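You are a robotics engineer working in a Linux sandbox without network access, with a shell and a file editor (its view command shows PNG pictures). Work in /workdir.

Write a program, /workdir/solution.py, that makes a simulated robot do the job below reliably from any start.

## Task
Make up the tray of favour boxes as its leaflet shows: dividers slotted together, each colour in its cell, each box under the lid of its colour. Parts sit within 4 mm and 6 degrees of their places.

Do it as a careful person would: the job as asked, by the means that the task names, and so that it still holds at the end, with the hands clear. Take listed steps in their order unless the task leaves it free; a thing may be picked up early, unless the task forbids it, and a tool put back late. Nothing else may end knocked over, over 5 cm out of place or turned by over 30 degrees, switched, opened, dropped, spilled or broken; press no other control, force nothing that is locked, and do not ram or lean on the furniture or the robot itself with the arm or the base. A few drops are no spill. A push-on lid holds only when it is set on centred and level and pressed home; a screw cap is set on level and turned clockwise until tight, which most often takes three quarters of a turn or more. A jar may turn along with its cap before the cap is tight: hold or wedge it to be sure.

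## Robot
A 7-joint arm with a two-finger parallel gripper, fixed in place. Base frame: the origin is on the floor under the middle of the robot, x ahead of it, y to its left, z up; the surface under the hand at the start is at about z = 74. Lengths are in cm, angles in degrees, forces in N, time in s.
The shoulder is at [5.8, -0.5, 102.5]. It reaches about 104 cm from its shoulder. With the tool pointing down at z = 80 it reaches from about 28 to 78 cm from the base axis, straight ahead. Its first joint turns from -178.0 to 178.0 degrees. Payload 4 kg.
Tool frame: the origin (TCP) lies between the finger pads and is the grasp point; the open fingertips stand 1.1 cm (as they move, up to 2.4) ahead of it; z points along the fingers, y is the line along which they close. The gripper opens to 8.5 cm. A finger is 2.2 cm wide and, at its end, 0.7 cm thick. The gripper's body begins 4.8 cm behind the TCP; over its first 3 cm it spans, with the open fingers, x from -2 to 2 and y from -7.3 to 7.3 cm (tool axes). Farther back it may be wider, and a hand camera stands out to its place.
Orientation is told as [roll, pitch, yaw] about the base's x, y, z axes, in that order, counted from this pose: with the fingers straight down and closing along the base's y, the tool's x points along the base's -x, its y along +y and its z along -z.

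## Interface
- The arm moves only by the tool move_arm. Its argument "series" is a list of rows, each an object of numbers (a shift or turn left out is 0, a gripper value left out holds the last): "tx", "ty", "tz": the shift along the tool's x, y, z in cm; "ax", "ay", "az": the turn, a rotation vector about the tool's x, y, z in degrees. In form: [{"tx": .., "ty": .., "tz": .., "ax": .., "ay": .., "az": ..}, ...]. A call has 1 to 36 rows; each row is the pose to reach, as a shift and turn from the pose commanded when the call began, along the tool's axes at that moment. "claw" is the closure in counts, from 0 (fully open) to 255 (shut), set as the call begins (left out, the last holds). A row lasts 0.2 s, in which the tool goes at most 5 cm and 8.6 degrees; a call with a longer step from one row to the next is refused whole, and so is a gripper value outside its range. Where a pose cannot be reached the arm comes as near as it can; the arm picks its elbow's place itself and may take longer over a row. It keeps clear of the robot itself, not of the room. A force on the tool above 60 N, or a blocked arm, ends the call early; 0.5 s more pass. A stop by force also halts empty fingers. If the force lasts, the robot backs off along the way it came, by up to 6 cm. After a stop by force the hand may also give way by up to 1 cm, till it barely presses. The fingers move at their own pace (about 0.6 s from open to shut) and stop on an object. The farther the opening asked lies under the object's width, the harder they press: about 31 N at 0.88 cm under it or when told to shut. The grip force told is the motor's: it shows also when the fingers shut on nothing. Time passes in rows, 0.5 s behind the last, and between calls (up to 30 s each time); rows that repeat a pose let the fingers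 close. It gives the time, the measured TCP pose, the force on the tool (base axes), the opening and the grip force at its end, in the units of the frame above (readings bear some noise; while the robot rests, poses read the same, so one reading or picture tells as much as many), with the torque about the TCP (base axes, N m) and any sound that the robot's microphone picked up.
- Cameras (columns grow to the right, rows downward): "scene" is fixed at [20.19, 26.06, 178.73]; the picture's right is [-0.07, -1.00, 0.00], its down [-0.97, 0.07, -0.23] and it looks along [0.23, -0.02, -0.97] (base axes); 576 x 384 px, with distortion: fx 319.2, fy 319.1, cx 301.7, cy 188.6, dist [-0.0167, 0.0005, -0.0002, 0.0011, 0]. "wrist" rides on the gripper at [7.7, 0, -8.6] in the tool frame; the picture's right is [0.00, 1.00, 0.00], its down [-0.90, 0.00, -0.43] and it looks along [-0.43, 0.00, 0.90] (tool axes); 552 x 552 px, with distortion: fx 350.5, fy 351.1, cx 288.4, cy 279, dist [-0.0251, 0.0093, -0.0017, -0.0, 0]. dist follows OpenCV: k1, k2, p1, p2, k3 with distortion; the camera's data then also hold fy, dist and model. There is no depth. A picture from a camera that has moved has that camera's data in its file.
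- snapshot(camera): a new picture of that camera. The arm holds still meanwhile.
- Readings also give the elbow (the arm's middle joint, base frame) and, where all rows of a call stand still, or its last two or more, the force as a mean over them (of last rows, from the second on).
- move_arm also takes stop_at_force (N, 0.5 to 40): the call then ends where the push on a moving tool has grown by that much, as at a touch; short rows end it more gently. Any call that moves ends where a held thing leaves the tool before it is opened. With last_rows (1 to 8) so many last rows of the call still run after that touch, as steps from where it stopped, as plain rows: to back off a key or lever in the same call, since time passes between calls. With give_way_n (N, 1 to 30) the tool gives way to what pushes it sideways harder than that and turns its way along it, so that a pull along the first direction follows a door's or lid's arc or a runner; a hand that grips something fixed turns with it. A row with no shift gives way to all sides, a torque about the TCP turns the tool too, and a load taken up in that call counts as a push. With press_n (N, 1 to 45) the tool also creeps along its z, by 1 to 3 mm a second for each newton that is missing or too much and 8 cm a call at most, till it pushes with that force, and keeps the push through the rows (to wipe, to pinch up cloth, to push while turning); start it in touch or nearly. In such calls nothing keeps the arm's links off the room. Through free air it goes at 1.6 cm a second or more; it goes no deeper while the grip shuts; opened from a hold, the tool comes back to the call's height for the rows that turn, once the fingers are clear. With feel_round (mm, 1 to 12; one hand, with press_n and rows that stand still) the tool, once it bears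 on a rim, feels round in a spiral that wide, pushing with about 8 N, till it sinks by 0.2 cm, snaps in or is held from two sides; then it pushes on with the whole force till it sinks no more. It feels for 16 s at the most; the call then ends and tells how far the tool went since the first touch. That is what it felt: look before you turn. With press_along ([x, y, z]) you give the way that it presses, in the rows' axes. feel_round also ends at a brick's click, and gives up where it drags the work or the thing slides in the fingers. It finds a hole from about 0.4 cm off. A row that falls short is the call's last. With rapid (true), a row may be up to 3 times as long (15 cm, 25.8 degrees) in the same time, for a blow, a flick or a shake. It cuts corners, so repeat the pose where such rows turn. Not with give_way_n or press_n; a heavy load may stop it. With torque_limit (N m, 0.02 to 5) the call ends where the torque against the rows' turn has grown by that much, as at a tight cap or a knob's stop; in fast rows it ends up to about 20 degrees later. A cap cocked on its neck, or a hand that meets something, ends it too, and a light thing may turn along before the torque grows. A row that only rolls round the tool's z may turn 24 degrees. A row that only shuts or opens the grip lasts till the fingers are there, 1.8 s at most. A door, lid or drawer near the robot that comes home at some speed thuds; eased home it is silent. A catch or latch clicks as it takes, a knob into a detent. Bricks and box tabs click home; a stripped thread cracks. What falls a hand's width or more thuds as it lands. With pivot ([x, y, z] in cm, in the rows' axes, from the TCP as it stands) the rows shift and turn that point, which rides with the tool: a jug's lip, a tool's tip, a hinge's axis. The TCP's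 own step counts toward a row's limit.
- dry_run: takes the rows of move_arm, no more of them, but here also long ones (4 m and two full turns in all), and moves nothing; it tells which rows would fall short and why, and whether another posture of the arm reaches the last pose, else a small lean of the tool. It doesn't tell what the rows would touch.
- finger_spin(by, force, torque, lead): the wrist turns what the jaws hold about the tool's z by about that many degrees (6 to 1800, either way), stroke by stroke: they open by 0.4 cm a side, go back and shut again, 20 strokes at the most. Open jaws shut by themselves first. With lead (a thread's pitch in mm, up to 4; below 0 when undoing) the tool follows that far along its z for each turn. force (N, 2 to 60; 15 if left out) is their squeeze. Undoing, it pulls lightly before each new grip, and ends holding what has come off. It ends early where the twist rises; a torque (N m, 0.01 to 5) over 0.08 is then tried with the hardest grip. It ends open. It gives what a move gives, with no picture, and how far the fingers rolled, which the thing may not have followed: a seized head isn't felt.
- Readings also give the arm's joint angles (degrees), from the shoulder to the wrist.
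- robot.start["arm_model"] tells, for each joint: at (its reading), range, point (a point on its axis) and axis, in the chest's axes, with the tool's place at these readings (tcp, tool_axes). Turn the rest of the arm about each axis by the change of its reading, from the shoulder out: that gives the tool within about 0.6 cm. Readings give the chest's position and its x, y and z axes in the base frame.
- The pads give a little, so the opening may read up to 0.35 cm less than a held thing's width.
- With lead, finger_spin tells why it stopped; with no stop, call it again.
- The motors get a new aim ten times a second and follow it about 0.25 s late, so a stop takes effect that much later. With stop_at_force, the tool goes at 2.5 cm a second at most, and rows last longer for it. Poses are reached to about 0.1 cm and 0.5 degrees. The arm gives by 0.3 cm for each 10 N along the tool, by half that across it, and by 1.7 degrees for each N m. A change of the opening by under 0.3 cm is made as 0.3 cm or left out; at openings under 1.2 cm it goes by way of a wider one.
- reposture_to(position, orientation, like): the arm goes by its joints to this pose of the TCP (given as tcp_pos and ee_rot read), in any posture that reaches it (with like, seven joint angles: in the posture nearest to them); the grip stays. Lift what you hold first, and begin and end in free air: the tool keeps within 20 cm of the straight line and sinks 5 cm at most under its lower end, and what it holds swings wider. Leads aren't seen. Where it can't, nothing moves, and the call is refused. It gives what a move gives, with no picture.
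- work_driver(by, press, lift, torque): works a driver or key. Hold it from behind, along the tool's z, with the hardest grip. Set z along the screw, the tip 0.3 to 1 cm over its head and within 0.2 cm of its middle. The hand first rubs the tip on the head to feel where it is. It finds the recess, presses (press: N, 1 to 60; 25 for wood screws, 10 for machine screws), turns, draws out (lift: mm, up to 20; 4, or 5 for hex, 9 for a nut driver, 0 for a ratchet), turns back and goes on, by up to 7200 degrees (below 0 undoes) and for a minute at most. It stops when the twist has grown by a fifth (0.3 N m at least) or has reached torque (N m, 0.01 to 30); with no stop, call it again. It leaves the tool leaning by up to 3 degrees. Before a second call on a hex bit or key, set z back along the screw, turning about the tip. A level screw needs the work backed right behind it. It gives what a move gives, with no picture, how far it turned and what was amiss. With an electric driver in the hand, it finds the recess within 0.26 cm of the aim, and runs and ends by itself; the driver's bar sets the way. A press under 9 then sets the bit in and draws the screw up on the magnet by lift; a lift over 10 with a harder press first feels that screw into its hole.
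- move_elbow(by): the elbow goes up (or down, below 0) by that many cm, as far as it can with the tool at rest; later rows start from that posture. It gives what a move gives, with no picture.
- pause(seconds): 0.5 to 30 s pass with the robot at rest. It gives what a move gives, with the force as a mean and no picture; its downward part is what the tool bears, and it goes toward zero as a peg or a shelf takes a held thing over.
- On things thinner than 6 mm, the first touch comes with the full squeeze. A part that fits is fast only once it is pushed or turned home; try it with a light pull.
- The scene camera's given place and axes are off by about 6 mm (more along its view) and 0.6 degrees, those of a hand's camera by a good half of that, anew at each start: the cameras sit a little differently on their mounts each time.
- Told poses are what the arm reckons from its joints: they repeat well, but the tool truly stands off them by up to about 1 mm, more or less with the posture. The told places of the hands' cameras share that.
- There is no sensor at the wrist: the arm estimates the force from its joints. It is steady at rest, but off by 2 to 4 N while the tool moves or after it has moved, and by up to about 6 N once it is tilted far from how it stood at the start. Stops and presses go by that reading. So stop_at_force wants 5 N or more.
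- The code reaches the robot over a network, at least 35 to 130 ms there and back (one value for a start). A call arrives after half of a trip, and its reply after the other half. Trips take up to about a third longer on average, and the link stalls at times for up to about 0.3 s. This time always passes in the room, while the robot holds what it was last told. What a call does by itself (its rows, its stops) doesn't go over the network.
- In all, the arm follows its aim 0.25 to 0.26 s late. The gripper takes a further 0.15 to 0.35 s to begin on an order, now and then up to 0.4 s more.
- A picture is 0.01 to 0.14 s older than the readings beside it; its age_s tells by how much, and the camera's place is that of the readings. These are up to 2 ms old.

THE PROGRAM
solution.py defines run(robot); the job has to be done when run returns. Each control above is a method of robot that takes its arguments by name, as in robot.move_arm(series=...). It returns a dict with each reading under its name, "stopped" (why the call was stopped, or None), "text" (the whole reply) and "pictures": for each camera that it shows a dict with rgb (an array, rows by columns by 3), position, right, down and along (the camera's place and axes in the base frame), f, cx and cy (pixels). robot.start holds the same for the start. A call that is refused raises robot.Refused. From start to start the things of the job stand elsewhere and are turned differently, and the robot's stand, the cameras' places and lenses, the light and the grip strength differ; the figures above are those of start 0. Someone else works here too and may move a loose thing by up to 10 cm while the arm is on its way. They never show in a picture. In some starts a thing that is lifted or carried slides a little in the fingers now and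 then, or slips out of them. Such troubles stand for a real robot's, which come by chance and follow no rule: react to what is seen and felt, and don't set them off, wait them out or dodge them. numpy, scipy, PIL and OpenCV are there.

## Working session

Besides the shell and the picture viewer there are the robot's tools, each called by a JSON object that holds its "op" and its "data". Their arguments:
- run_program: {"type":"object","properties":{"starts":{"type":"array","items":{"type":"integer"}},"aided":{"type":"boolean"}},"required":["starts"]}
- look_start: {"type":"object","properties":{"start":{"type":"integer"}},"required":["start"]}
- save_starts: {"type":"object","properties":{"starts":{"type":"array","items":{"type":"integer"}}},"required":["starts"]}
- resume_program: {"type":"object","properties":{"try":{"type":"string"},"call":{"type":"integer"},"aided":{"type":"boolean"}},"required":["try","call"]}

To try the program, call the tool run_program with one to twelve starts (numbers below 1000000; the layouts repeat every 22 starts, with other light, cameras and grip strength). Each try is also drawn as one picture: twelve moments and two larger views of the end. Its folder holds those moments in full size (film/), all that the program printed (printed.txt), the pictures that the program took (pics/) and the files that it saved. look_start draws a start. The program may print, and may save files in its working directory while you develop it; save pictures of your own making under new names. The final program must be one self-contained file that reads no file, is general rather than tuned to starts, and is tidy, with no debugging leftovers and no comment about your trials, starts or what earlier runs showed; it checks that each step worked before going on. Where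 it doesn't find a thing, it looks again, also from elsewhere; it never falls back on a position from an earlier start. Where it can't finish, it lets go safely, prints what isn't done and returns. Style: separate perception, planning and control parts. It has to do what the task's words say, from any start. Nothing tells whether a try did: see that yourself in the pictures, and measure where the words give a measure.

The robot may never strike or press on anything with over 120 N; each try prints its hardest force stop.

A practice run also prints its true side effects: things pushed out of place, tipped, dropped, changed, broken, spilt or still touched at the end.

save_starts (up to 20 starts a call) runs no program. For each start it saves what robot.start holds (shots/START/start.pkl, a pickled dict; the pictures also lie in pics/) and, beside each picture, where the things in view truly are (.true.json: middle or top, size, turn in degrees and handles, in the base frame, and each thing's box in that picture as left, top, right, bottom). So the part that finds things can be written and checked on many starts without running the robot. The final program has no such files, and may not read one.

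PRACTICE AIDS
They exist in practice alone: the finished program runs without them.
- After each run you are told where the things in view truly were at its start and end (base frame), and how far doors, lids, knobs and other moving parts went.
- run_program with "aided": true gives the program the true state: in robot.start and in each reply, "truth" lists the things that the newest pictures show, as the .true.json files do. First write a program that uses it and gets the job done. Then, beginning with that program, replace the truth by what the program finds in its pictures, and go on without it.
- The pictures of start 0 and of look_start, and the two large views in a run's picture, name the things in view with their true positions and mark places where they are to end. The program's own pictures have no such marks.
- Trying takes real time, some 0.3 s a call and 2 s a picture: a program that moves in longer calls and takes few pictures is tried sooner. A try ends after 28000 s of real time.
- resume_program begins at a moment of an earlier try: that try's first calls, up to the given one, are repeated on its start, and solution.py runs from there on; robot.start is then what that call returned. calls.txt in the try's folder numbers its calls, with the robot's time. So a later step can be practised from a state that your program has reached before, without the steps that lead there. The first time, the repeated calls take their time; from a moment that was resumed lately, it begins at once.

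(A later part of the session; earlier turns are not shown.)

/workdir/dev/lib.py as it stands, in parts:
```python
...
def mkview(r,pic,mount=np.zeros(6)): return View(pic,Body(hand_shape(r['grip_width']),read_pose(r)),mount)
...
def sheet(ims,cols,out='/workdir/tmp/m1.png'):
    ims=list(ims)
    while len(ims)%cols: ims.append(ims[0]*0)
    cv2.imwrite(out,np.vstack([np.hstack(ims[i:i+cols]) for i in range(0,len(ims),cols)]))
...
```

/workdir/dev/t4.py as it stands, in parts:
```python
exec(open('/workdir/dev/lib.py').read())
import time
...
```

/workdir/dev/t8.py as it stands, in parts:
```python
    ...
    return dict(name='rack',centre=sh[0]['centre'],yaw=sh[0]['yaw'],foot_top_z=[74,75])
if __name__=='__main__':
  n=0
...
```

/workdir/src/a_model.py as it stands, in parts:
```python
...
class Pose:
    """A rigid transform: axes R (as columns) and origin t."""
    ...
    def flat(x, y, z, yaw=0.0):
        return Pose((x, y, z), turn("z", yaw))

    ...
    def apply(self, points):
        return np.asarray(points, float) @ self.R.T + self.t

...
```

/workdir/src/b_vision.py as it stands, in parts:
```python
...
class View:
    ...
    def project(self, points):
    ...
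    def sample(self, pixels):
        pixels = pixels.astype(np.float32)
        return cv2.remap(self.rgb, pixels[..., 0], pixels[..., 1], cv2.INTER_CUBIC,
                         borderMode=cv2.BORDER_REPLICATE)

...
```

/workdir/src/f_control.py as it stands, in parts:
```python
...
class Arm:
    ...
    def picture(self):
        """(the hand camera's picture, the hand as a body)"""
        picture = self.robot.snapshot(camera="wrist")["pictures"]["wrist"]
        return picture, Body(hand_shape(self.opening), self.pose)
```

```bash
cd /workdir; cat runs/008_start1/printed.txt | tail; grep -v settle runs/008_start1/notes.txt | cut -c1-190
```

```text
[17] leaflet 0.94 ['red', 'yellow', 'green', 'pink', 'blue', 'white'] [86.6  16.07 75.2 ] -88.11
[27] survey [ 0.05  0.21 -0.39 -0.1  -0.12 -0.1 ] 0.33 17
[27] ===== long divider
[29] long divider sup 0.84 view 1.00 brown mis 0.5 at [74.64 18.71 75.  ] yaw 91.7 d [ 0.02 -0.03  0.  ] r [0.   0.   0.06]
[33] lower 2.0 2.0 None [-1.4, -0.4, -0.2] [ 0.02 -0.07 -1.97]
[34] gripped long divider 0.4 33.4
[37] in hand long divider 0.4 33.1
[37] in hand sup 0.90 view 0.43 brown mis 0.5 at [57.55 14.96 79.51] yaw 90.0 d [ 0.01  0.48 -0.52] r [ 9.23  0.06 -0.17]
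[37] tray sup 0.93 view 0.58 brown mis 0.2 at [57.53 14.49 74.  ] yaw -90.0 d [ 0.   -0.02 -0.01] r [-0.   -0.    0.07]
[44] STOP move_arm stopped in row 16: the force on the tool changed by as much as was asked; the commanded pose now lies on the row's line, as far along as the tool got
[44] lower 2.65 1.87 stopped in row 16: the force on the tool changed by as much as was asked; the commanded pose now lies on the row's line, as far along as the tool got [-0.4, -0.4, 0.6] [
[44] placed long divider 0.0 0.68
[50] long divider sup 0.88 view 1.00 brown mis 0.5 at [57.51 15.42 76.85] yaw 90.2 d [-0.02  0.94  2.6 ] r [-6.11  0.03  0.22]
[50] ===== first short divider
[52] first short divider sup 0.88 view 1.00 brown mis 0.6 at [67.02 18.47 75.  ] yaw 91.5 d [-0.01 -0.05  0.  ] r [-0.   -0.   -0.22]
[55] lower 2.0 1.91 None [-0.9, -0.5, 0.1] [ 0.02 -0.01 -1.98]
[56] gripped first short divider 0.4 33.4
[59] in hand first short divider 0.4 33.3
[59] in hand sup 0.94 view 0.57 brown mis 0.5 at [57.62 17.15 80.76] yaw -0.1 d [ 0.06 -0.03  0.77] r [-0.    0.32 -0.08]
[59] tray sup 0.96 view 0.73 brown mis 0.3 at [57.53 14.48 74.  ] yaw -90.0 d [-0. -0.  0.] r [-0.   -0.   -0.06]
[65] STOP move_arm stopped in row 4: the force on the tool changed by as much as was asked; the commanded pose now lies on the row's line, as far along as the tool got
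[65] lower 1.8 0.08 stopped in row 4: the force on the tool changed by as much as was asked; the commanded pose now lies on the row's line, as far along as the tool got [-0.2, 0.0, 0.6] [ 0.
[65] placed first short divider 0.75 2.47
[71] first short divider sup 0.94 view 0.93 brown mis 0.5 at [57.95 17.16 75.35] yaw 0.6 d [ 0.43 -0.04  1.1 ] r [ -0.63 -10.4    0.58]
[71] ===== second short divider
[73] second short divider sup 0.80 view 1.00 brown mis 0.5 at [70.82 18.58 75.  ] yaw 91.5 d [-0.01 -0.04  0.  ] r [-0.   -0.   -0.21]
[77] lower 2.0 2.06 None [0.1, -0.3, 1.3] [ 0.06  0.01 -2.02]
[78] gripped second short divider 0.4 33.5
[81] in hand second short divider 0.4 32.7
[81] in hand sup 0.94 view 0.57 brown mis 0.7 at [57.71 11.73 80.62] yaw -0.2 d [ 0.19 -0.01  0.67] r [-0.01 -1.08  0.02]
[81] tray sup 0.95 view 0.77 brown mis 0.3 at [57.43 14.51 73.99] yaw -89.9 d [-0.09  0.03 -0.01] r [-0.   -0.    0.12]
[87] lower 1.15 1.22 None [-0.8, -0.4, -0.4] [-0.04 -0.   -1.33]
[87] placed second short divider 1.4 1.33
[93] second short divider sup 0.87 view 0.89 brown mis 0.6 at [57.18 11.7  75.91] yaw -0.4 d [-0.25 -0.09  1.66] r [-0.02  3.33 -0.46]
[93] ===== red box
[95] red box sup 0.92 view 1.00 red mis 0.5 at [50.05 50.48 73.99] yaw 56.5 d [ 0.05 -0.09 -0.01] r [ 0.   -0.    0.04]
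[98] lower 2.0 1.99 None [-0.6, 0.3, 0.1] [-0.01 -0.06 -2.11]
[99] gripped red box 4.75 8.0
[102] in hand red box 4.75 7.9
[102] in hand sup 0.96 view 0.78 red mis 0.7 at [54.43 19.82 79.95] yaw 0.0 d [-0.01 -0.07 -0.06] r [ 0.08 -0.19  0.08]
[102] tray sup 0.99 view 0.56 brown mis 0.3 at [57.24 14.38 73.99] yaw -90.6 d [-0.2  -0.12 -0.  ] r [-0.   -0.   -0.66]
[108] lower 1.55 1.62 None [-0.7, -0.2, 0.9] [-0.03 -0.02 -1.62]
[108] placed red box 1.0 0.93
[113] red box sup 1.00 view 0.87 red mis 2.6 at [60.09 19.88 74.31] yaw -0.6 d [0.07 0.08 0.06] r [ 0.22 -0.66 -0.07]
[113] ===== yellow box
[115] yellow box sup 1.00 view 1.00 yellow mis 0.6 at [65.28 30.32 73.99] yaw 4.6 d [-0.07 -0.07 -0.01] r [ 0.   -0.   -0.07]
[118] lower 2.0 2.04 None [0.2, 0.1, -0.2] [-0.11 -0.07 -2.05]
[119] gripped yellow box 4.75 7.0
[122] in hand yellow box 4.75 7.7
[122] in hand sup 0.95 view 0.84 yellow mis 3.3 at [54.24 14.27 79.92] yaw -0.3 d [-0.02 -0.09 -0.04] r [-0.09  0.32  0.04]
[122] tray sup 0.99 view 0.71 brown mis 0.4 at [57.26 14.43 73.99] yaw -90.7 d [ 0.02  0.04 -0.  ] r [ 0.   -0.   -0.12]
[128] lower 1.4 1.43 None [-0.6, -1.1, 0.4] [-0.08 -0.04 -1.45]
[128] placed yellow box 1.15 1.12
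[133] yellow box sup 0.99 view 0.81 yellow mis 0.6 at [59.99 14.44 74.27] yaw -0.8 d [0.   0.05 0.02] r [-0.02 -0.22 -0.07]
[133] ===== green box
[135] green box sup 0.93 view 1.00 green mis 0.7 at [71.54 42.48 74.  ] yaw 8.6 d [-0.02 -0.04  0.  ] r [ 0.   -0.    0.06]
[138] lower 2.0 2.09 None [-1.2, -1.9, 1.3] [-0.03 -0.09 -2.11]
[139] gripped green box 4.75 6.8
[142] in hand green box 4.75 7.1
[142] in hand sup 0.98 view 0.77 green mis 0.7 at [63.06 32.85 79.98] yaw 5.5 d [-0.   -0.04 -0.06] r [-0.12  0.65 -0.03]
[144] lower 1.1 0.98 None [-1.3, -1.3, 1.3] [-0.02 -0.03 -1.03]
[149] green box sup 0.98 view 1.00 green mis 0.6 at [63.15 32.9  74.  ] yaw 5.6 d [-0.01 -0.1  -0.  ] r [ 0.   -0.   -0.05]
[153] lower 2.0 2.02 None [0.2, -0.2, -0.1] [-0.03 -0.07 -2.07]
[154] gripped green box 4.75 7.2
[157] in hand green box 4.75 7.3
[157] in hand sup 0.97 view 0.85 green mis 0.7 at [54.17  8.84 79.93] yaw -0.5 d [-0.   -0.04 -0.06] r [-0.11  0.16  0.13]
[157] tray sup 1.00 view 0.63 brown mis 0.4 at [57.26 14.44 73.98] yaw -90.6 d [ 0.    0.02 -0.01] r [-0.   -0.    0.04]
[162] lower 1.4 1.45 None [-0.2, -0.5, 0.9] [-0.05 -0.07 -1.5 ]
[162] placed green box 1.15 1.1
[167] green box sup 0.94 view 0.79 green mis 2.5 at [59.91  8.97 74.3 ] yaw -0.3 d [-0.01  0.    0.05] r [ 0.15 -0.43  0.37]
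[167] ===== pink box
[169] pink box sup 0.98 view 1.00 pink mis 0.6 at [48.49 37.2  73.99] yaw 64.4 d [-0.05  0.05 -0.01] r [ 0.  -0.  -0.1]
[172] lower 2.0 2.03 None [-1.0, 0.2, -1.2] [-0.04 -0.06 -2.08]
[173] gripped pink box 4.75 7.3
[176] in hand pink box 4.75 7.4
[176] in hand sup 0.92 view 0.84 pink mis 0.8 at [48.91 19.9  79.94] yaw -0.7 d [-0.04  0.03 -0.02] r [0.18 0.03 0.06]
[176] tray sup 0.95 view 0.38 brown mis 0.3 at [57.28 14.42 73.98] yaw -90.6 d [ 0.02 -0.02  0.  ] r [0.   0.   0.05]
[182] STOP move_arm stopped in row 18: the force on the tool changed by as much as was asked; the commanded pose now lies on the row's line, as far along as the tool got
[182] lower 2.65 2.49 stopped in row 18: the force on the tool changed by as much as was asked; the commanded pose now lies on the row's line, as far along as the tool got [-1.6, -0.3, 1.0] 
[182] placed pink box 0.0 0.06
[188] pink box sup 0.89 view 0.98 pink mis 0.6 at [54.65 19.86 74.22] yaw -0.6 d [ 0.03 -0.04 -0.03] r [ 0.14  0.32 -0.  ]
[188] ===== white box
[190] white box sup 0.98 view 1.00 white mis 0.7 at [58.59 42.9  73.99] yaw 55.3 d [ 0.02 -0.02 -0.01] r [-0.   -0.   -0.46]
[193] lower 2.0 2.01 None [-0.3, 0.1, 0.3] [-0.05 -0.05 -2.04]
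[194] gripped white box 4.75 7.4
[197] in hand white box 4.75 7.7
[197] in hand sup 0.90 view 0.77 white mis 1.5 at [48.76  8.97 79.95] yaw -0.6 d [-0.05 -0.04 -0.05] r [0.02 0.2  0.16]
[197] tray sup 0.99 view 0.33 brown mis 0.3 at [57.28 14.41 73.98] yaw -90.6 d [ 0.   -0.01  0.  ] r [ 0.   -0.   -0.04]
[203] lower 1.4 1.42 None [-0.2, 0.5, 0.7] [-0.05 -0.01 -1.41]
[203] placed white box 1.15 1.13
[208] white box sup 0.97 view 0.76 white mis 1.0 at [54.51  9.09 74.25] yaw -1.5 d [0.01 0.1  0.  ] r [ 0.02  0.24 -0.82]
[208] ===== blue box
[210] blue box sup 0.98 view 1.00 blue mis 0.6 at [44.05 11.31 73.99] yaw 36.9 d [ 0.04 -0.09 -0.01] r [ 0.   -0.   -0.66]
[213] lower 2.0 2.06 None [-0.2, 0.1, 0.7] [-0.05 -0.01 -2.05]
[214] gripped blue box 4.75 6.9
[217] in hand blue box 4.75 7.0
[217] in hand sup 1.00 view 0.85 blue mis 0.5 at [48.83 14.5  79.88] yaw -0.7 d [-0.11  0.01 -0.06] r [-0.06  0.05  0.06]
[217] tray sup 1.00 view 0.10 brown mis 0.4 at [57.23 14.42 73.98] yaw -90.6 d [-0.05  0.01  0.  ] r [-0.   -0.    0.01]
[223] lower 1.4 1.44 None [0.6, 0.3, 1.3] [-0.1  -0.   -1.43]
[223] placed blue box 1.15 1.11
[228] blue box sup 0.97 view 0.88 blue mis 1.4 at [54.67 14.53 74.32] yaw -0.1 d [0.11 0.08 0.07] r [ 0.33 -0.46  0.51]
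[228] ===== red lid
[230] red lid sup 1.00 view 1.00 red mis 0.1 at [45.87 24.73 74.01] yaw 36.5 d [-0.02  0.01  0.01] r [-0.  0. -0.]
[233] lower 2.0 2.02 None [-0.9, 0.1, 0.5] [-0.05 -0.01 -2.01]
[234] gripped red lid 5.18 8.9
[237] in hand red lid 5.18 8.8
[237] in hand sup 1.00 view 0.74 red mis 0.2 at [54.47 19.87 80.01] yaw -0.8 d [ 0.02 -0.01 -0.  ] r [0.04 0.09 0.03]
[237] red box sup 0.97 view 0.87 red mis 0.8 at [60.09 19.88 74.31] yaw -0.5 d [ 0. -0.  0.] r [-0.   -0.    0.09]
[243] STOP move_arm stopped in row 7: the force on the tool changed by as much as was asked; the commanded pose now lies on the row's line, as far along as the tool got
[243] lower 1.05 0.43 stopped in row 7: the force on the tool changed by as much as was asked; the commanded pose now lies on the row's line, as far along as the tool got [-0.9, 1.4, 0.7] [-
[243] placed red lid 0.7 1.32
[248] red lid sup 0.99 view 0.87 red mis 0.1 at [60.08 19.9  76.96] yaw -1.0 d [-0.01  0.02  0.1 ] r [-0.23  0.52 -0.43]
[248] ===== yellow lid
[250] yellow lid sup 1.00 view 1.00 yellow mis 0.2 at [50.27 -5.85 74.01] yaw 61.7 d [-0.02 -0.02  0.01] r [0.  0.  0.1]
[254] lower 2.0 2.04 None [0.2, -0.9, -0.2] [-0.1  -0.   -1.98]
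[255] gripped yellow lid 5.18 8.0
[258] in hand yellow lid 5.18 7.8
[258] in hand sup 0.98 view 0.74 yellow mis 2.5 at [54.3  14.51 79.98] yaw 88.9 d [0.01 0.03 0.01] r [-0.01  0.06 -0.12]
[258] yellow box sup 1.00 view 0.87 yellow mis 1.4 at [60.04 14.45 74.27] yaw -0.9 d [ 0.05  0.01 -0.  ] r [-0.   -0.   -0.15]
[264] lower 0.75 0.76 None [-1.0, -0.6, 0.8] [-0.07 -0.03 -0.75]
[264] placed yellow lid 1.0 0.99
[269] yellow lid sup 1.00 view 0.76 yellow mis 1.1 at [60.12 14.48 76.98] yaw 89.0 d [0.08 0.03 0.17] r [ 0.19 -0.01 -0.06]
[269] ===== green lid
[271] green lid sup 1.00 view 1.00 green mis 0.1 at [ 62.55 -15.01  74.01] yaw 37.2 d [-0.03  0.01  0.01] r [0.   0.   0.17]
[274] lower 2.0 2.03 None [-0.4, -1.6, 0.3] [-0.07 -0.03 -1.96]
[275] gripped green lid 5.18 7.8
[278] in hand green lid 5.18 7.1
[278] in hand sup 0.88 view 0.71 green mis 0.3 at [59.77 14.63 80.08] yaw -0.2 d [-0.09  0.05  0.  ] r [ 0.37 -0.02  0.02]
[278] green box sup 0.88 view 0.79 green mis 1.0 at [59.92  8.97 74.3 ] yaw -0.4 d [0.01 0.   0.  ] r [-0.    0.   -0.11]
[284] lower 1.1 1.16 None [-1.3, -0.4, 0.7] [-0.07 -0.03 -1.14]
[284] placed green lid 0.65 0.59
[289] green lid sup 1.00 view 0.79 green mis 0.1 at [59.96  8.96 77.  ] yaw -0.8 d [ 0.05 -0.01  0.15] r [-0.22  0.24 -0.44]
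[289] ===== pink lid
[292] pink lid sup 0.97 view 1.00 pink mis 0.1 at [59.93 -0.02 74.01] yaw 56.7 d [ 0.02 -0.02  0.01] r [-0.   0.  -0.1]
[296] lower 2.0 1.98 None [-0.3, -0.6, 0.1] [-0.05 -0.02 -1.98]
[297] gripped pink lid 5.18 7.6
[300] in hand pink lid 5.18 7.9
[300] in hand sup 0.97 view 0.71 pink mis 0.2 at [48.92 19.92 79.98] yaw -0.5 d [-0.04 -0.   -0.03] r [-0.07  0.32 -0.05]
[300] pink box sup 0.94 view 1.00 pink mis 0.7 at [54.67 19.85 74.22] yaw -0.6 d [ 0.03 -0.01  0.  ] r [-0.   -0.    0.02]
[306] lower 0.95 0.96 None [-0.6, 0.2, 0.5] [-0.03  0.   -0.96]
[306] placed pink lid 0.8 0.79
[311] pink lid sup 0.99 view 0.87 pink mis 0.1 at [54.82 19.83 76.99] yaw -0.6 d [ 0.15 -0.03  0.22] r [-0.15 -0.73 -0.07]
[311] ===== white lid
[313] white lid sup 1.00 view 1.00 white mis 0.2 at [ 71.47 -22.49  74.01] yaw 30.5 d [-0.02  0.03  0.01] r [0.   0.   0.02]
[317] lower 2.0 2.11 None [-0.4, -0.5, 0.0] [-0.05 -0.04 -2.05]
[318] gripped white lid 5.18 7.3
[321] in hand white lid 5.18 7.1
[321] in hand sup 0.96 view 0.74 white mis 0.4 at [48.83  9.12 80.06] yaw 88.6 d [ 0.08 -0.07  0.05] r [-0.06  0.53  0.01]
[321] white box sup 0.99 view 0.98 white mis 0.9 at [54.57  9.07 74.25] yaw -1.4 d [ 0.06 -0.02 -0.  ] r [ 0.   -0.    0.03]
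[324] lower 1.05 1.09 None [-0.6, 0.0, 0.0] [-0.01 -0.03 -1.08]
[324] placed white lid 0.7 0.66
[329] white lid sup 0.96 view 0.79 white mis 0.3 at [54.55  9.05 76.97] yaw 88.7 d [-0.02 -0.02  0.17] r [ 0.2  -0.8   0.15]
[329] ===== blue lid
[331] blue lid sup 1.00 view 1.00 blue mis 0.6 at [70.86  4.88 74.01] yaw 59.9 d [-0.05 -0.    0.01] r [ 0.    0.   -0.05]
[335] lower 2.0 1.95 None [-0.6, 0.7, -0.4] [-0.1  -0.02 -1.96]
[336] gripped blue lid 5.18 9.9
[339] in hand blue lid 5.18 9.9
[339] in hand sup 1.00 view 0.71 blue mis 0.4 at [48.94 14.61 79.97] yaw 89.7 d [-0.04  0.07 -0.03] r [-0.15  0.47 -0.11]
[339] blue box sup 1.00 view 1.00 blue mis 0.6 at [54.66 14.55 74.31] yaw -0.1 d [-0.01  0.02 -0.01] r [-0.   -0.    0.06]
[343] lower 0.8 0.83 None [0.3, 0.0, 0.7] [-0.07 -0.05 -0.83]
[343] placed blue lid 0.95 0.92
[348] blue lid sup 1.00 view 0.76 blue mis 0.4 at [54.67 14.54 76.97] yaw 89.8 d [ 0.02 -0.01  0.11] r [-0.05  0.14 -0.1 ]
```

View /workdir/runs/008_start1/film.png

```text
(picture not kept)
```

```bash
cd /workdir; cat > dev/show.py <<'E'
exec(open('/workdir/dev/lib.py').read())
def load(run):
    C,S=pickle.load(open(glob.glob(f'/workdir/runs/{run}/log.pkl')[0],'rb')); return C,S
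def view_at(C,S,k,mount=None):
    base=S[0].get('base',0) if S else 0
    r=C[k-1-base][2]; prev=[c[2] for c in C[:k-base] if 'tcp_pos' in c[2]][-1]
    return mkview(prev,r['pictures']['wrist'],S[0]['mount'] if S else np.zeros(6)),prev,r
if __name__=='__main__':
    C,S=load(sys.argv[1]); ims=[]
    for k in map(int,sys.argv[3:]):
        v,prev,r=view_at(C,S,k)
        im=np.ascontiguousarray(r['pictures']['wrist']['rgb'][...,::-1]); cv2.putText(im,str(k),(5,25),0,.8,(0,0,255),2); ims.append(im)
        if os.environ.get('T'): print(k,[(t['name'],t['centre'],t['yaw'],t['tilt']) for t in r.get('truth') or [] if os.environ['T'] in t['name']])
    sheet(ims,int(sys.argv[2]))
E
grep snapshot runs/008_start1/calls.txt | sed -n 13,26p | cut -c1-60; T=divider python dev/show.py 008_start1 4 29 37 45 50 59 66 71 81 88 93 102 113
```

```text
29 86.4 s snapshot
37 95.5 s snapshot
45 104.8 s snapshot
50 108.8 s snapshot
52 110.4 s snapshot
59 120.6 s snapshot
66 126.4 s snapshot
71 130.7 s snapshot
73 134.7 s snapshot
81 145.6 s snapshot
88 152.1 s snapshot
93 156.5 s snapshot
95 159.8 s snapshot
102 169.9 s snapshot
29 [('long slotted divider', [74.6, 18.7, 76.1], -88.0, 0), ('short slotted divider', [67.0, 18.5, 76.1], -88.0, 0), ('short slotted divider', [70.8, 18.6, 76.1], -88.0, 0)]
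37 [('long slotted divider', [57.5, 14.5, 81.1], -90.0, 1), ('short slotted divider', [67.0, 18.5, 76.1], -88.0, 0), ('short slotted divider', [70.8, 18.6, 76.1], -88.0, 0)]
45 [('long slotted divider', [57.5, 14.3, 76.6], -90.0, 9), ('short slotted divider', [67.0, 18.5, 76.1], -88.0, 0), ('short slotted divider', [70.8, 18.6, 76.1], -88.0, 0)]
50 [('long slotted divider', [57.5, 14.3, 76.5], -90.0, 8), ('short slotted divider', [67.0, 18.5, 76.1], -88.0, 0), ('short slotted divider', [70.8, 18.6, 76.1], -88.0, 0)]
59 [('long slotted divider', [57.5, 14.3, 76.5], -90.0, 8), ('short slotted divider', [57.5, 17.2, 81.1], -180.0, 1), ('short slotted divider', [70.8, 18.6, 76.1], -88.0, 0)]
66 [('long slotted divider', [57.5, 14.3, 76.5], -89.0, 8), ('short slotted divider', [57.5, 17.3, 77.0], -180.0, 1), ('short slotted divider', [70.8, 18.6, 76.1], -88.0, 0)]
71 [('long slotted divider', [57.5, 14.3, 76.5], -89.0, 8), ('short slotted divider', [57.4, 17.1, 76.0], -179.0, 8), ('short slotted divider', [70.8, 18.6, 76.1], -88.0, 0)]
81 [('long slotted divider', [57.5, 14.3, 76.5], -89.0, 8), ('short slotted divider', [57.4, 17.1, 76.0], -179.0, 8), ('short slotted divider', [57.5, 11.8, 81.0], 180.0, 0)]
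88 [('long slotted divider', [57.2, 14.5, 75.4], -90.0, 0), ('short slotted divider', [57.2, 17.2, 75.4], 180.0, 1), ('short slotted divider', [57.2, 11.8, 75.9], 180.0, 1)]
93 [('long slotted divider', [57.2, 14.5, 75.4], -90.0, 0), ('short slotted divider', [57.2, 17.2, 75.4], 180.0, 1), ('short slotted divider', [57.2, 11.7, 75.4], 180.0, 0)]
102 [('long slotted divider', [57.2, 14.5, 75.4], -90.0, 0), ('short slotted divider', [57.2, 17.2, 75.4], 180.0, 1), ('short slotted divider', [57.2, 11.7, 75.4], 180.0, 0)]
113 [('long slotted divider', [57.2, 14.5, 75.4], -90.0, 0), ('short slotted divider', [57.2, 17.2, 75.4], 180.0, 1), ('short slotted divider', [57.2, 11.7, 75.4], 180.0, 0)]
```

View /workdir/tmp/m1.png

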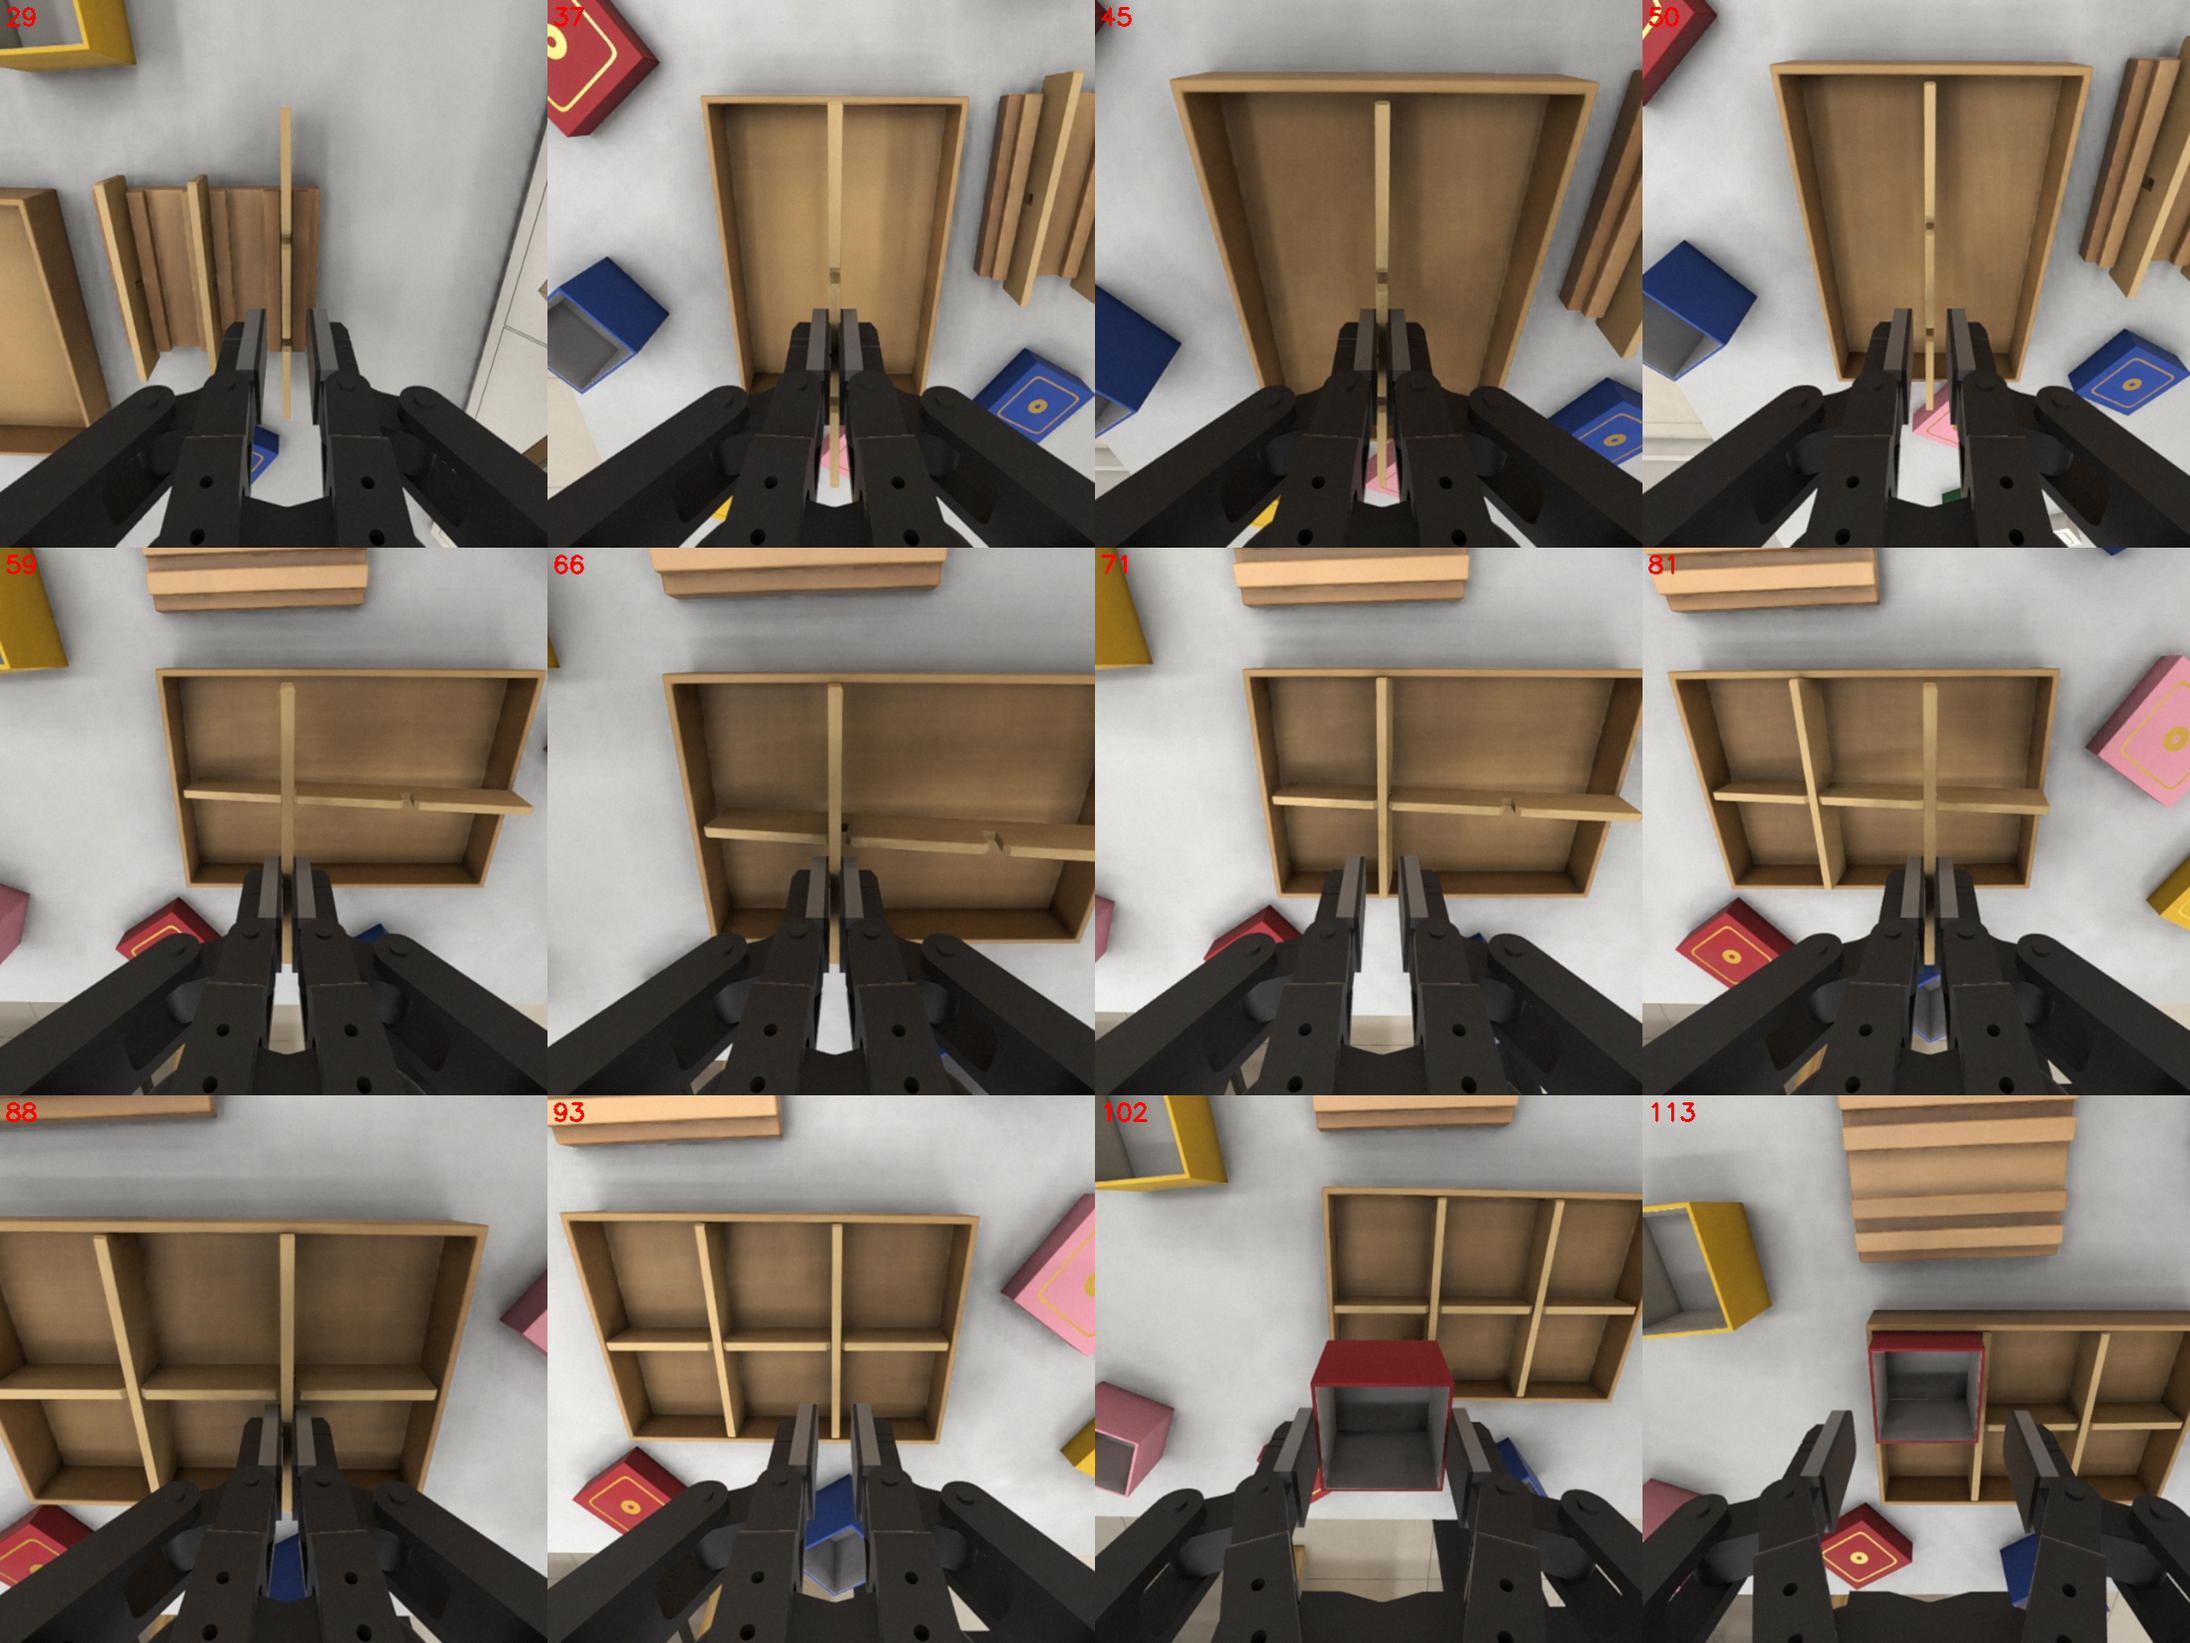

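```bash
cd /workdir; cat > dev/t11.py <<'E'
exec(open('/workdir/dev/show.py').read().split("if __name__")[0])
C,S=load('008_start1')
def profile(v,pose,a,b,n=400,spread=None):
    P=np.linspace(a,b,n); 
    pts=[P+d for d in (spread if spread is not None else [np.zeros(3)])]
    return P,np.mean([v.sample(v.project(pose.apply(p))[None])[0] for p in pts],0)
def peaks(P,c,ax,thr=3):
    g=np.linalg.norm(c[2:]-c[:-2],axis=1); x=P[1:-1,ax]; g=g/ (abs(x[1]-x[0])*2)/30
    return [(round(float(x[i]),3),round(float(g[i]))) for i in range(1,len(g)-1) if g[i]>g[i-1] and g[i]>=g[i+1] and g[i]>thr and g[i]==g[max(0,i-4):i+5].max()]
for k,pose,L in ((29,Pose.flat(74.64,18.71,75,91.7),15.8),(52,Pose.flat(67.02,18.47,75,91.5),10.35),(73,Pose.flat(70.82,18.58,75,91.5),10.35)):
    v,_,_=view_at(C,S,k)
    for x in (-4.9,-1,1,4.9):
        P,c=profile(v,pose,np.array([x,-.5,2.2]),np.array([x,.5,2.2]),200,[np.array([d,0,0]) for d in np.linspace(-.2,.2,9)]); print(k,x,peaks(P,c,1))
    P,c=profile(v,pose,np.array([-9,0,2.2]),np.array([9,0,2.2]),1800,[np.array([0,d,0]) for d in (-.07,0,.07)]); print('   along',peaks(P,c,0))
v,_,_=view_at(C,S,93); pose=Pose.flat(57.25,14.42,74.25,-90.6)
for y in (-3,3):
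    P,c=profile(v,pose,np.array([-9,y,2.2]),np.array([9,y,2.2]),1800,[np.array([0,d,0]) for d in np.linspace(-.5,.5,9)]); print('tray x',peaks(P,c,0))
for x in (-5,0,5):
    P,c=profile(v,pose,np.array([x,-6,2.2]),np.array([x,6,2.2]),1200,[np.array([d,0,0]) for d in np.linspace(-.5,.5,9)]); print('tray y',peaks(P,c,1))
ims=[]
for k,box in ((59,(340,220,500,300)),(66,(400,270,552,346)),(88,(240,100,400,180)),(29,(230,200,350,260))):
    im=C[k-1][2]['pictures']['wrist']['rgb'][box[1]:box[3],box[0]:box[2],::-1]; ims.append(cv2.resize(im,(900,450),interpolation=cv2.INTER_CUBIC))
sheet(ims,2)
E
python dev/t11.py
```

```text
29 -4.9 [(-0.289, 6), (-0.239, 11), (-0.188, 12), (-0.138, 9), (-0.083, 4), (0.073, 3), (0.128, 8), (0.178, 11), (0.234, 11), (0.284, 6)]
29 -1 [(-0.309, 11), (-0.229, 46), (-0.183, 48), (-0.133, 20), (-0.083, 5), (-0.038, 5), (0.008, 8), (0.063, 8), (0.198, 57), (0.284, 13), (0.334, 15), (0.389, 6), (0.435, 4), (0.485, 4)]
29 1 [(-0.49, 4), (-0.45, 4), (-0.405, 4), (-0.344, 9), (-0.304, 11), (-0.224, 61), (-0.178, 53), (-0.133, 19), (-0.088, 3), (0.088, 4), (0.138, 19), (0.183, 51), (0.224, 48), (0.309, 20), (0.359, 10)]
29 4.9 [(-0.324, 8), (-0.214, 66), (-0.173, 46), (-0.133, 13), (0.108, 6), (0.188, 60), (0.299, 12)]
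   along [(-7.979, 6), (-7.899, 8), (-7.829, 7), (-7.749, 4), (-3.197, 20), (-2.827, 31), (-2.406, 45), (2.256, 13), (2.536, 29), (2.847, 14), (2.987, 25), (3.157, 8), (7.889, 21), (8.48, 3)]
52 -4.9 [(-0.334, 7), (-0.279, 17), (-0.234, 19), (-0.183, 11), (-0.138, 7), (0.063, 4), (0.113, 11), (0.163, 18), (0.214, 17), (0.264, 9), (0.314, 3)]
52 -1 [(-0.435, 3), (-0.384, 7), (-0.334, 18), (-0.209, 71), (-0.118, 8), (-0.068, 3), (-0.033, 3), (0.108, 12), (0.153, 42), (0.193, 50), (0.279, 21), (0.329, 15), (0.379, 5)]
52 1 [(-0.405, 4), (-0.364, 10), (-0.314, 18), (-0.234, 66), (-0.198, 71), (-0.153, 33), (-0.108, 7), (-0.063, 3), (-0.023, 4), (0.023, 3), (0.073, 3), (0.103, 5), (0.188, 65), (0.304, 22), (0.354, 7), (0.399, 3), (0.445, 4), (0.485, 4)]
52 4.9 [(-0.284, 7), (-0.209, 43), (-0.173, 40), (-0.093, 3), (0.173, 29), (0.209, 37), (0.244, 23), (0.284, 7)]
   along [(-5.178, 22), (-4.998, 3), (5.188, 54), (5.278, 58), (5.628, 4), (5.898, 4), (6.128, 4), (7.379, 5), (7.489, 4), (7.699, 4), (7.999, 4), (8.11, 4), (8.22, 6), (8.45, 6), (8.61, 9), (8.77, 8), (8.91, 21)]
73 -4.9 [(-0.334, 5), (-0.284, 16), (-0.244, 17), (-0.183, 11), (-0.138, 8), (-0.088, 5), (-0.033, 3), (0.018, 4), (0.063, 5), (0.118, 10), (0.168, 15), (0.214, 13), (0.264, 8), (0.314, 3)]
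73 -1 [(-0.42, 5), (-0.374, 11), (-0.319, 17), (-0.239, 54), (-0.198, 55), (-0.153, 23), (-0.103, 6), (-0.058, 4), (0.073, 5), (0.123, 21), (0.168, 58), (0.294, 29), (0.344, 12), (0.394, 5), (0.435, 3), (0.48, 3)]
73 1 [(-0.384, 4), (-0.329, 16), (-0.219, 72), (-0.003, 4), (0.038, 4), (0.083, 4), (0.123, 20), (0.173, 63), (0.289, 32), (0.379, 3)]
73 4.9 [(-0.209, 38), (-0.173, 37), (-0.133, 16), (-0.093, 5), (0.173, 36), (0.209, 39), (0.244, 21), (0.284, 7)]
   along [(-7.889, 23), (-7.819, 25), (-7.749, 16), (-7.679, 8), (-7.609, 5), (-7.539, 5), (-7.469, 6), (-7.399, 7), (-7.329, 7), (-7.259, 5), (-7.189, 4), (-7.119, 4), (-7.049, 4), (-6.979, 4), (-5.218, 11), (-5.158, 10), (-2.476, 3), (3.437, 3), (5.178, 40), (5.258, 47), (6.669, 3), (8.24, 3)]
tray x [(-8.28, 23), (-8.009, 40), (-7.009, 5), (-6.909, 4), (-6.849, 5), (-6.609, 14), (-6.409, 3), (-6.298, 4), (-6.158, 3), (-5.968, 3), (-2.927, 52), (-2.546, 52), (-2.286, 4), (-2.076, 7), (-1.866, 7), (-1.726, 3), (-1.536, 6), (-1.486, 5), (0.835, 4), (1.576, 13), (1.736, 7), (1.876, 4), (2.136, 3), (2.536, 56), (2.797, 3), (2.927, 58), (3.267, 3), (3.317, 4), (3.487, 7), (3.627, 7), (3.777, 13), (4.528, 6), (6.979, 4), (7.289, 6), (7.629, 3), (8.009, 34), (8.29, 20), (8.61, 3)]
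tray x [(-8.27, 26), (-7.979, 45), (-6.799, 5), (-6.619, 17), (-6.268, 5), (-6.128, 4), (-2.957, 48), (-2.556, 62), (-2.366, 3), (-2.046, 4), (-1.876, 6), (-1.636, 4), (-1.486, 6), (-1.276, 4), (-1.056, 3), (1.406, 3), (1.956, 4), (2.286, 4), (2.376, 4), (2.496, 59), (2.917, 64), (3.367, 3), (6.869, 3), (7.079, 4), (7.309, 6), (7.569, 3), (8.019, 40), (8.28, 12)]
tray y [(-5.57, 17), (-5.51, 16), (-5.309, 39), (-5.249, 42), (-3.808, 15), (-3.388, 3), (-3.218, 4), (-3.158, 5), (-3.098, 6), (-3.038, 7), (-0.295, 49), (0.105, 62), (0.295, 5), (0.345, 4), (0.395, 4), (0.585, 7), (0.866, 13), (1.146, 3), (1.466, 5), (1.646, 5), (1.736, 5), (5.159, 8), (5.259, 51), (5.52, 44), (5.62, 20), (5.76, 4), (5.97, 4)]
tray y [(-5.389, 4), (-5.239, 3), (-3.848, 11), (-3.788, 11), (-3.488, 4), (-3.438, 4), (-3.138, 5), (-3.088, 6), (-3.028, 5), (-2.967, 4), (-0.235, 48), (0.155, 55), (0.636, 7), (0.916, 11), (1.196, 3), (1.516, 4), (1.686, 5), (1.776, 5), (5.099, 4), (5.249, 43), (5.5, 26), (5.78, 6)]
tray y [(-4.969, 4), (-3.848, 12), (-3.378, 3), (-3.018, 6), (-0.185, 40), (-0.045, 5), (0.215, 43), (0.405, 6), (0.686, 6), (0.736, 6), (0.966, 11), (5.259, 46), (5.51, 32), (5.61, 13), (5.75, 5), (5.86, 6)]
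```

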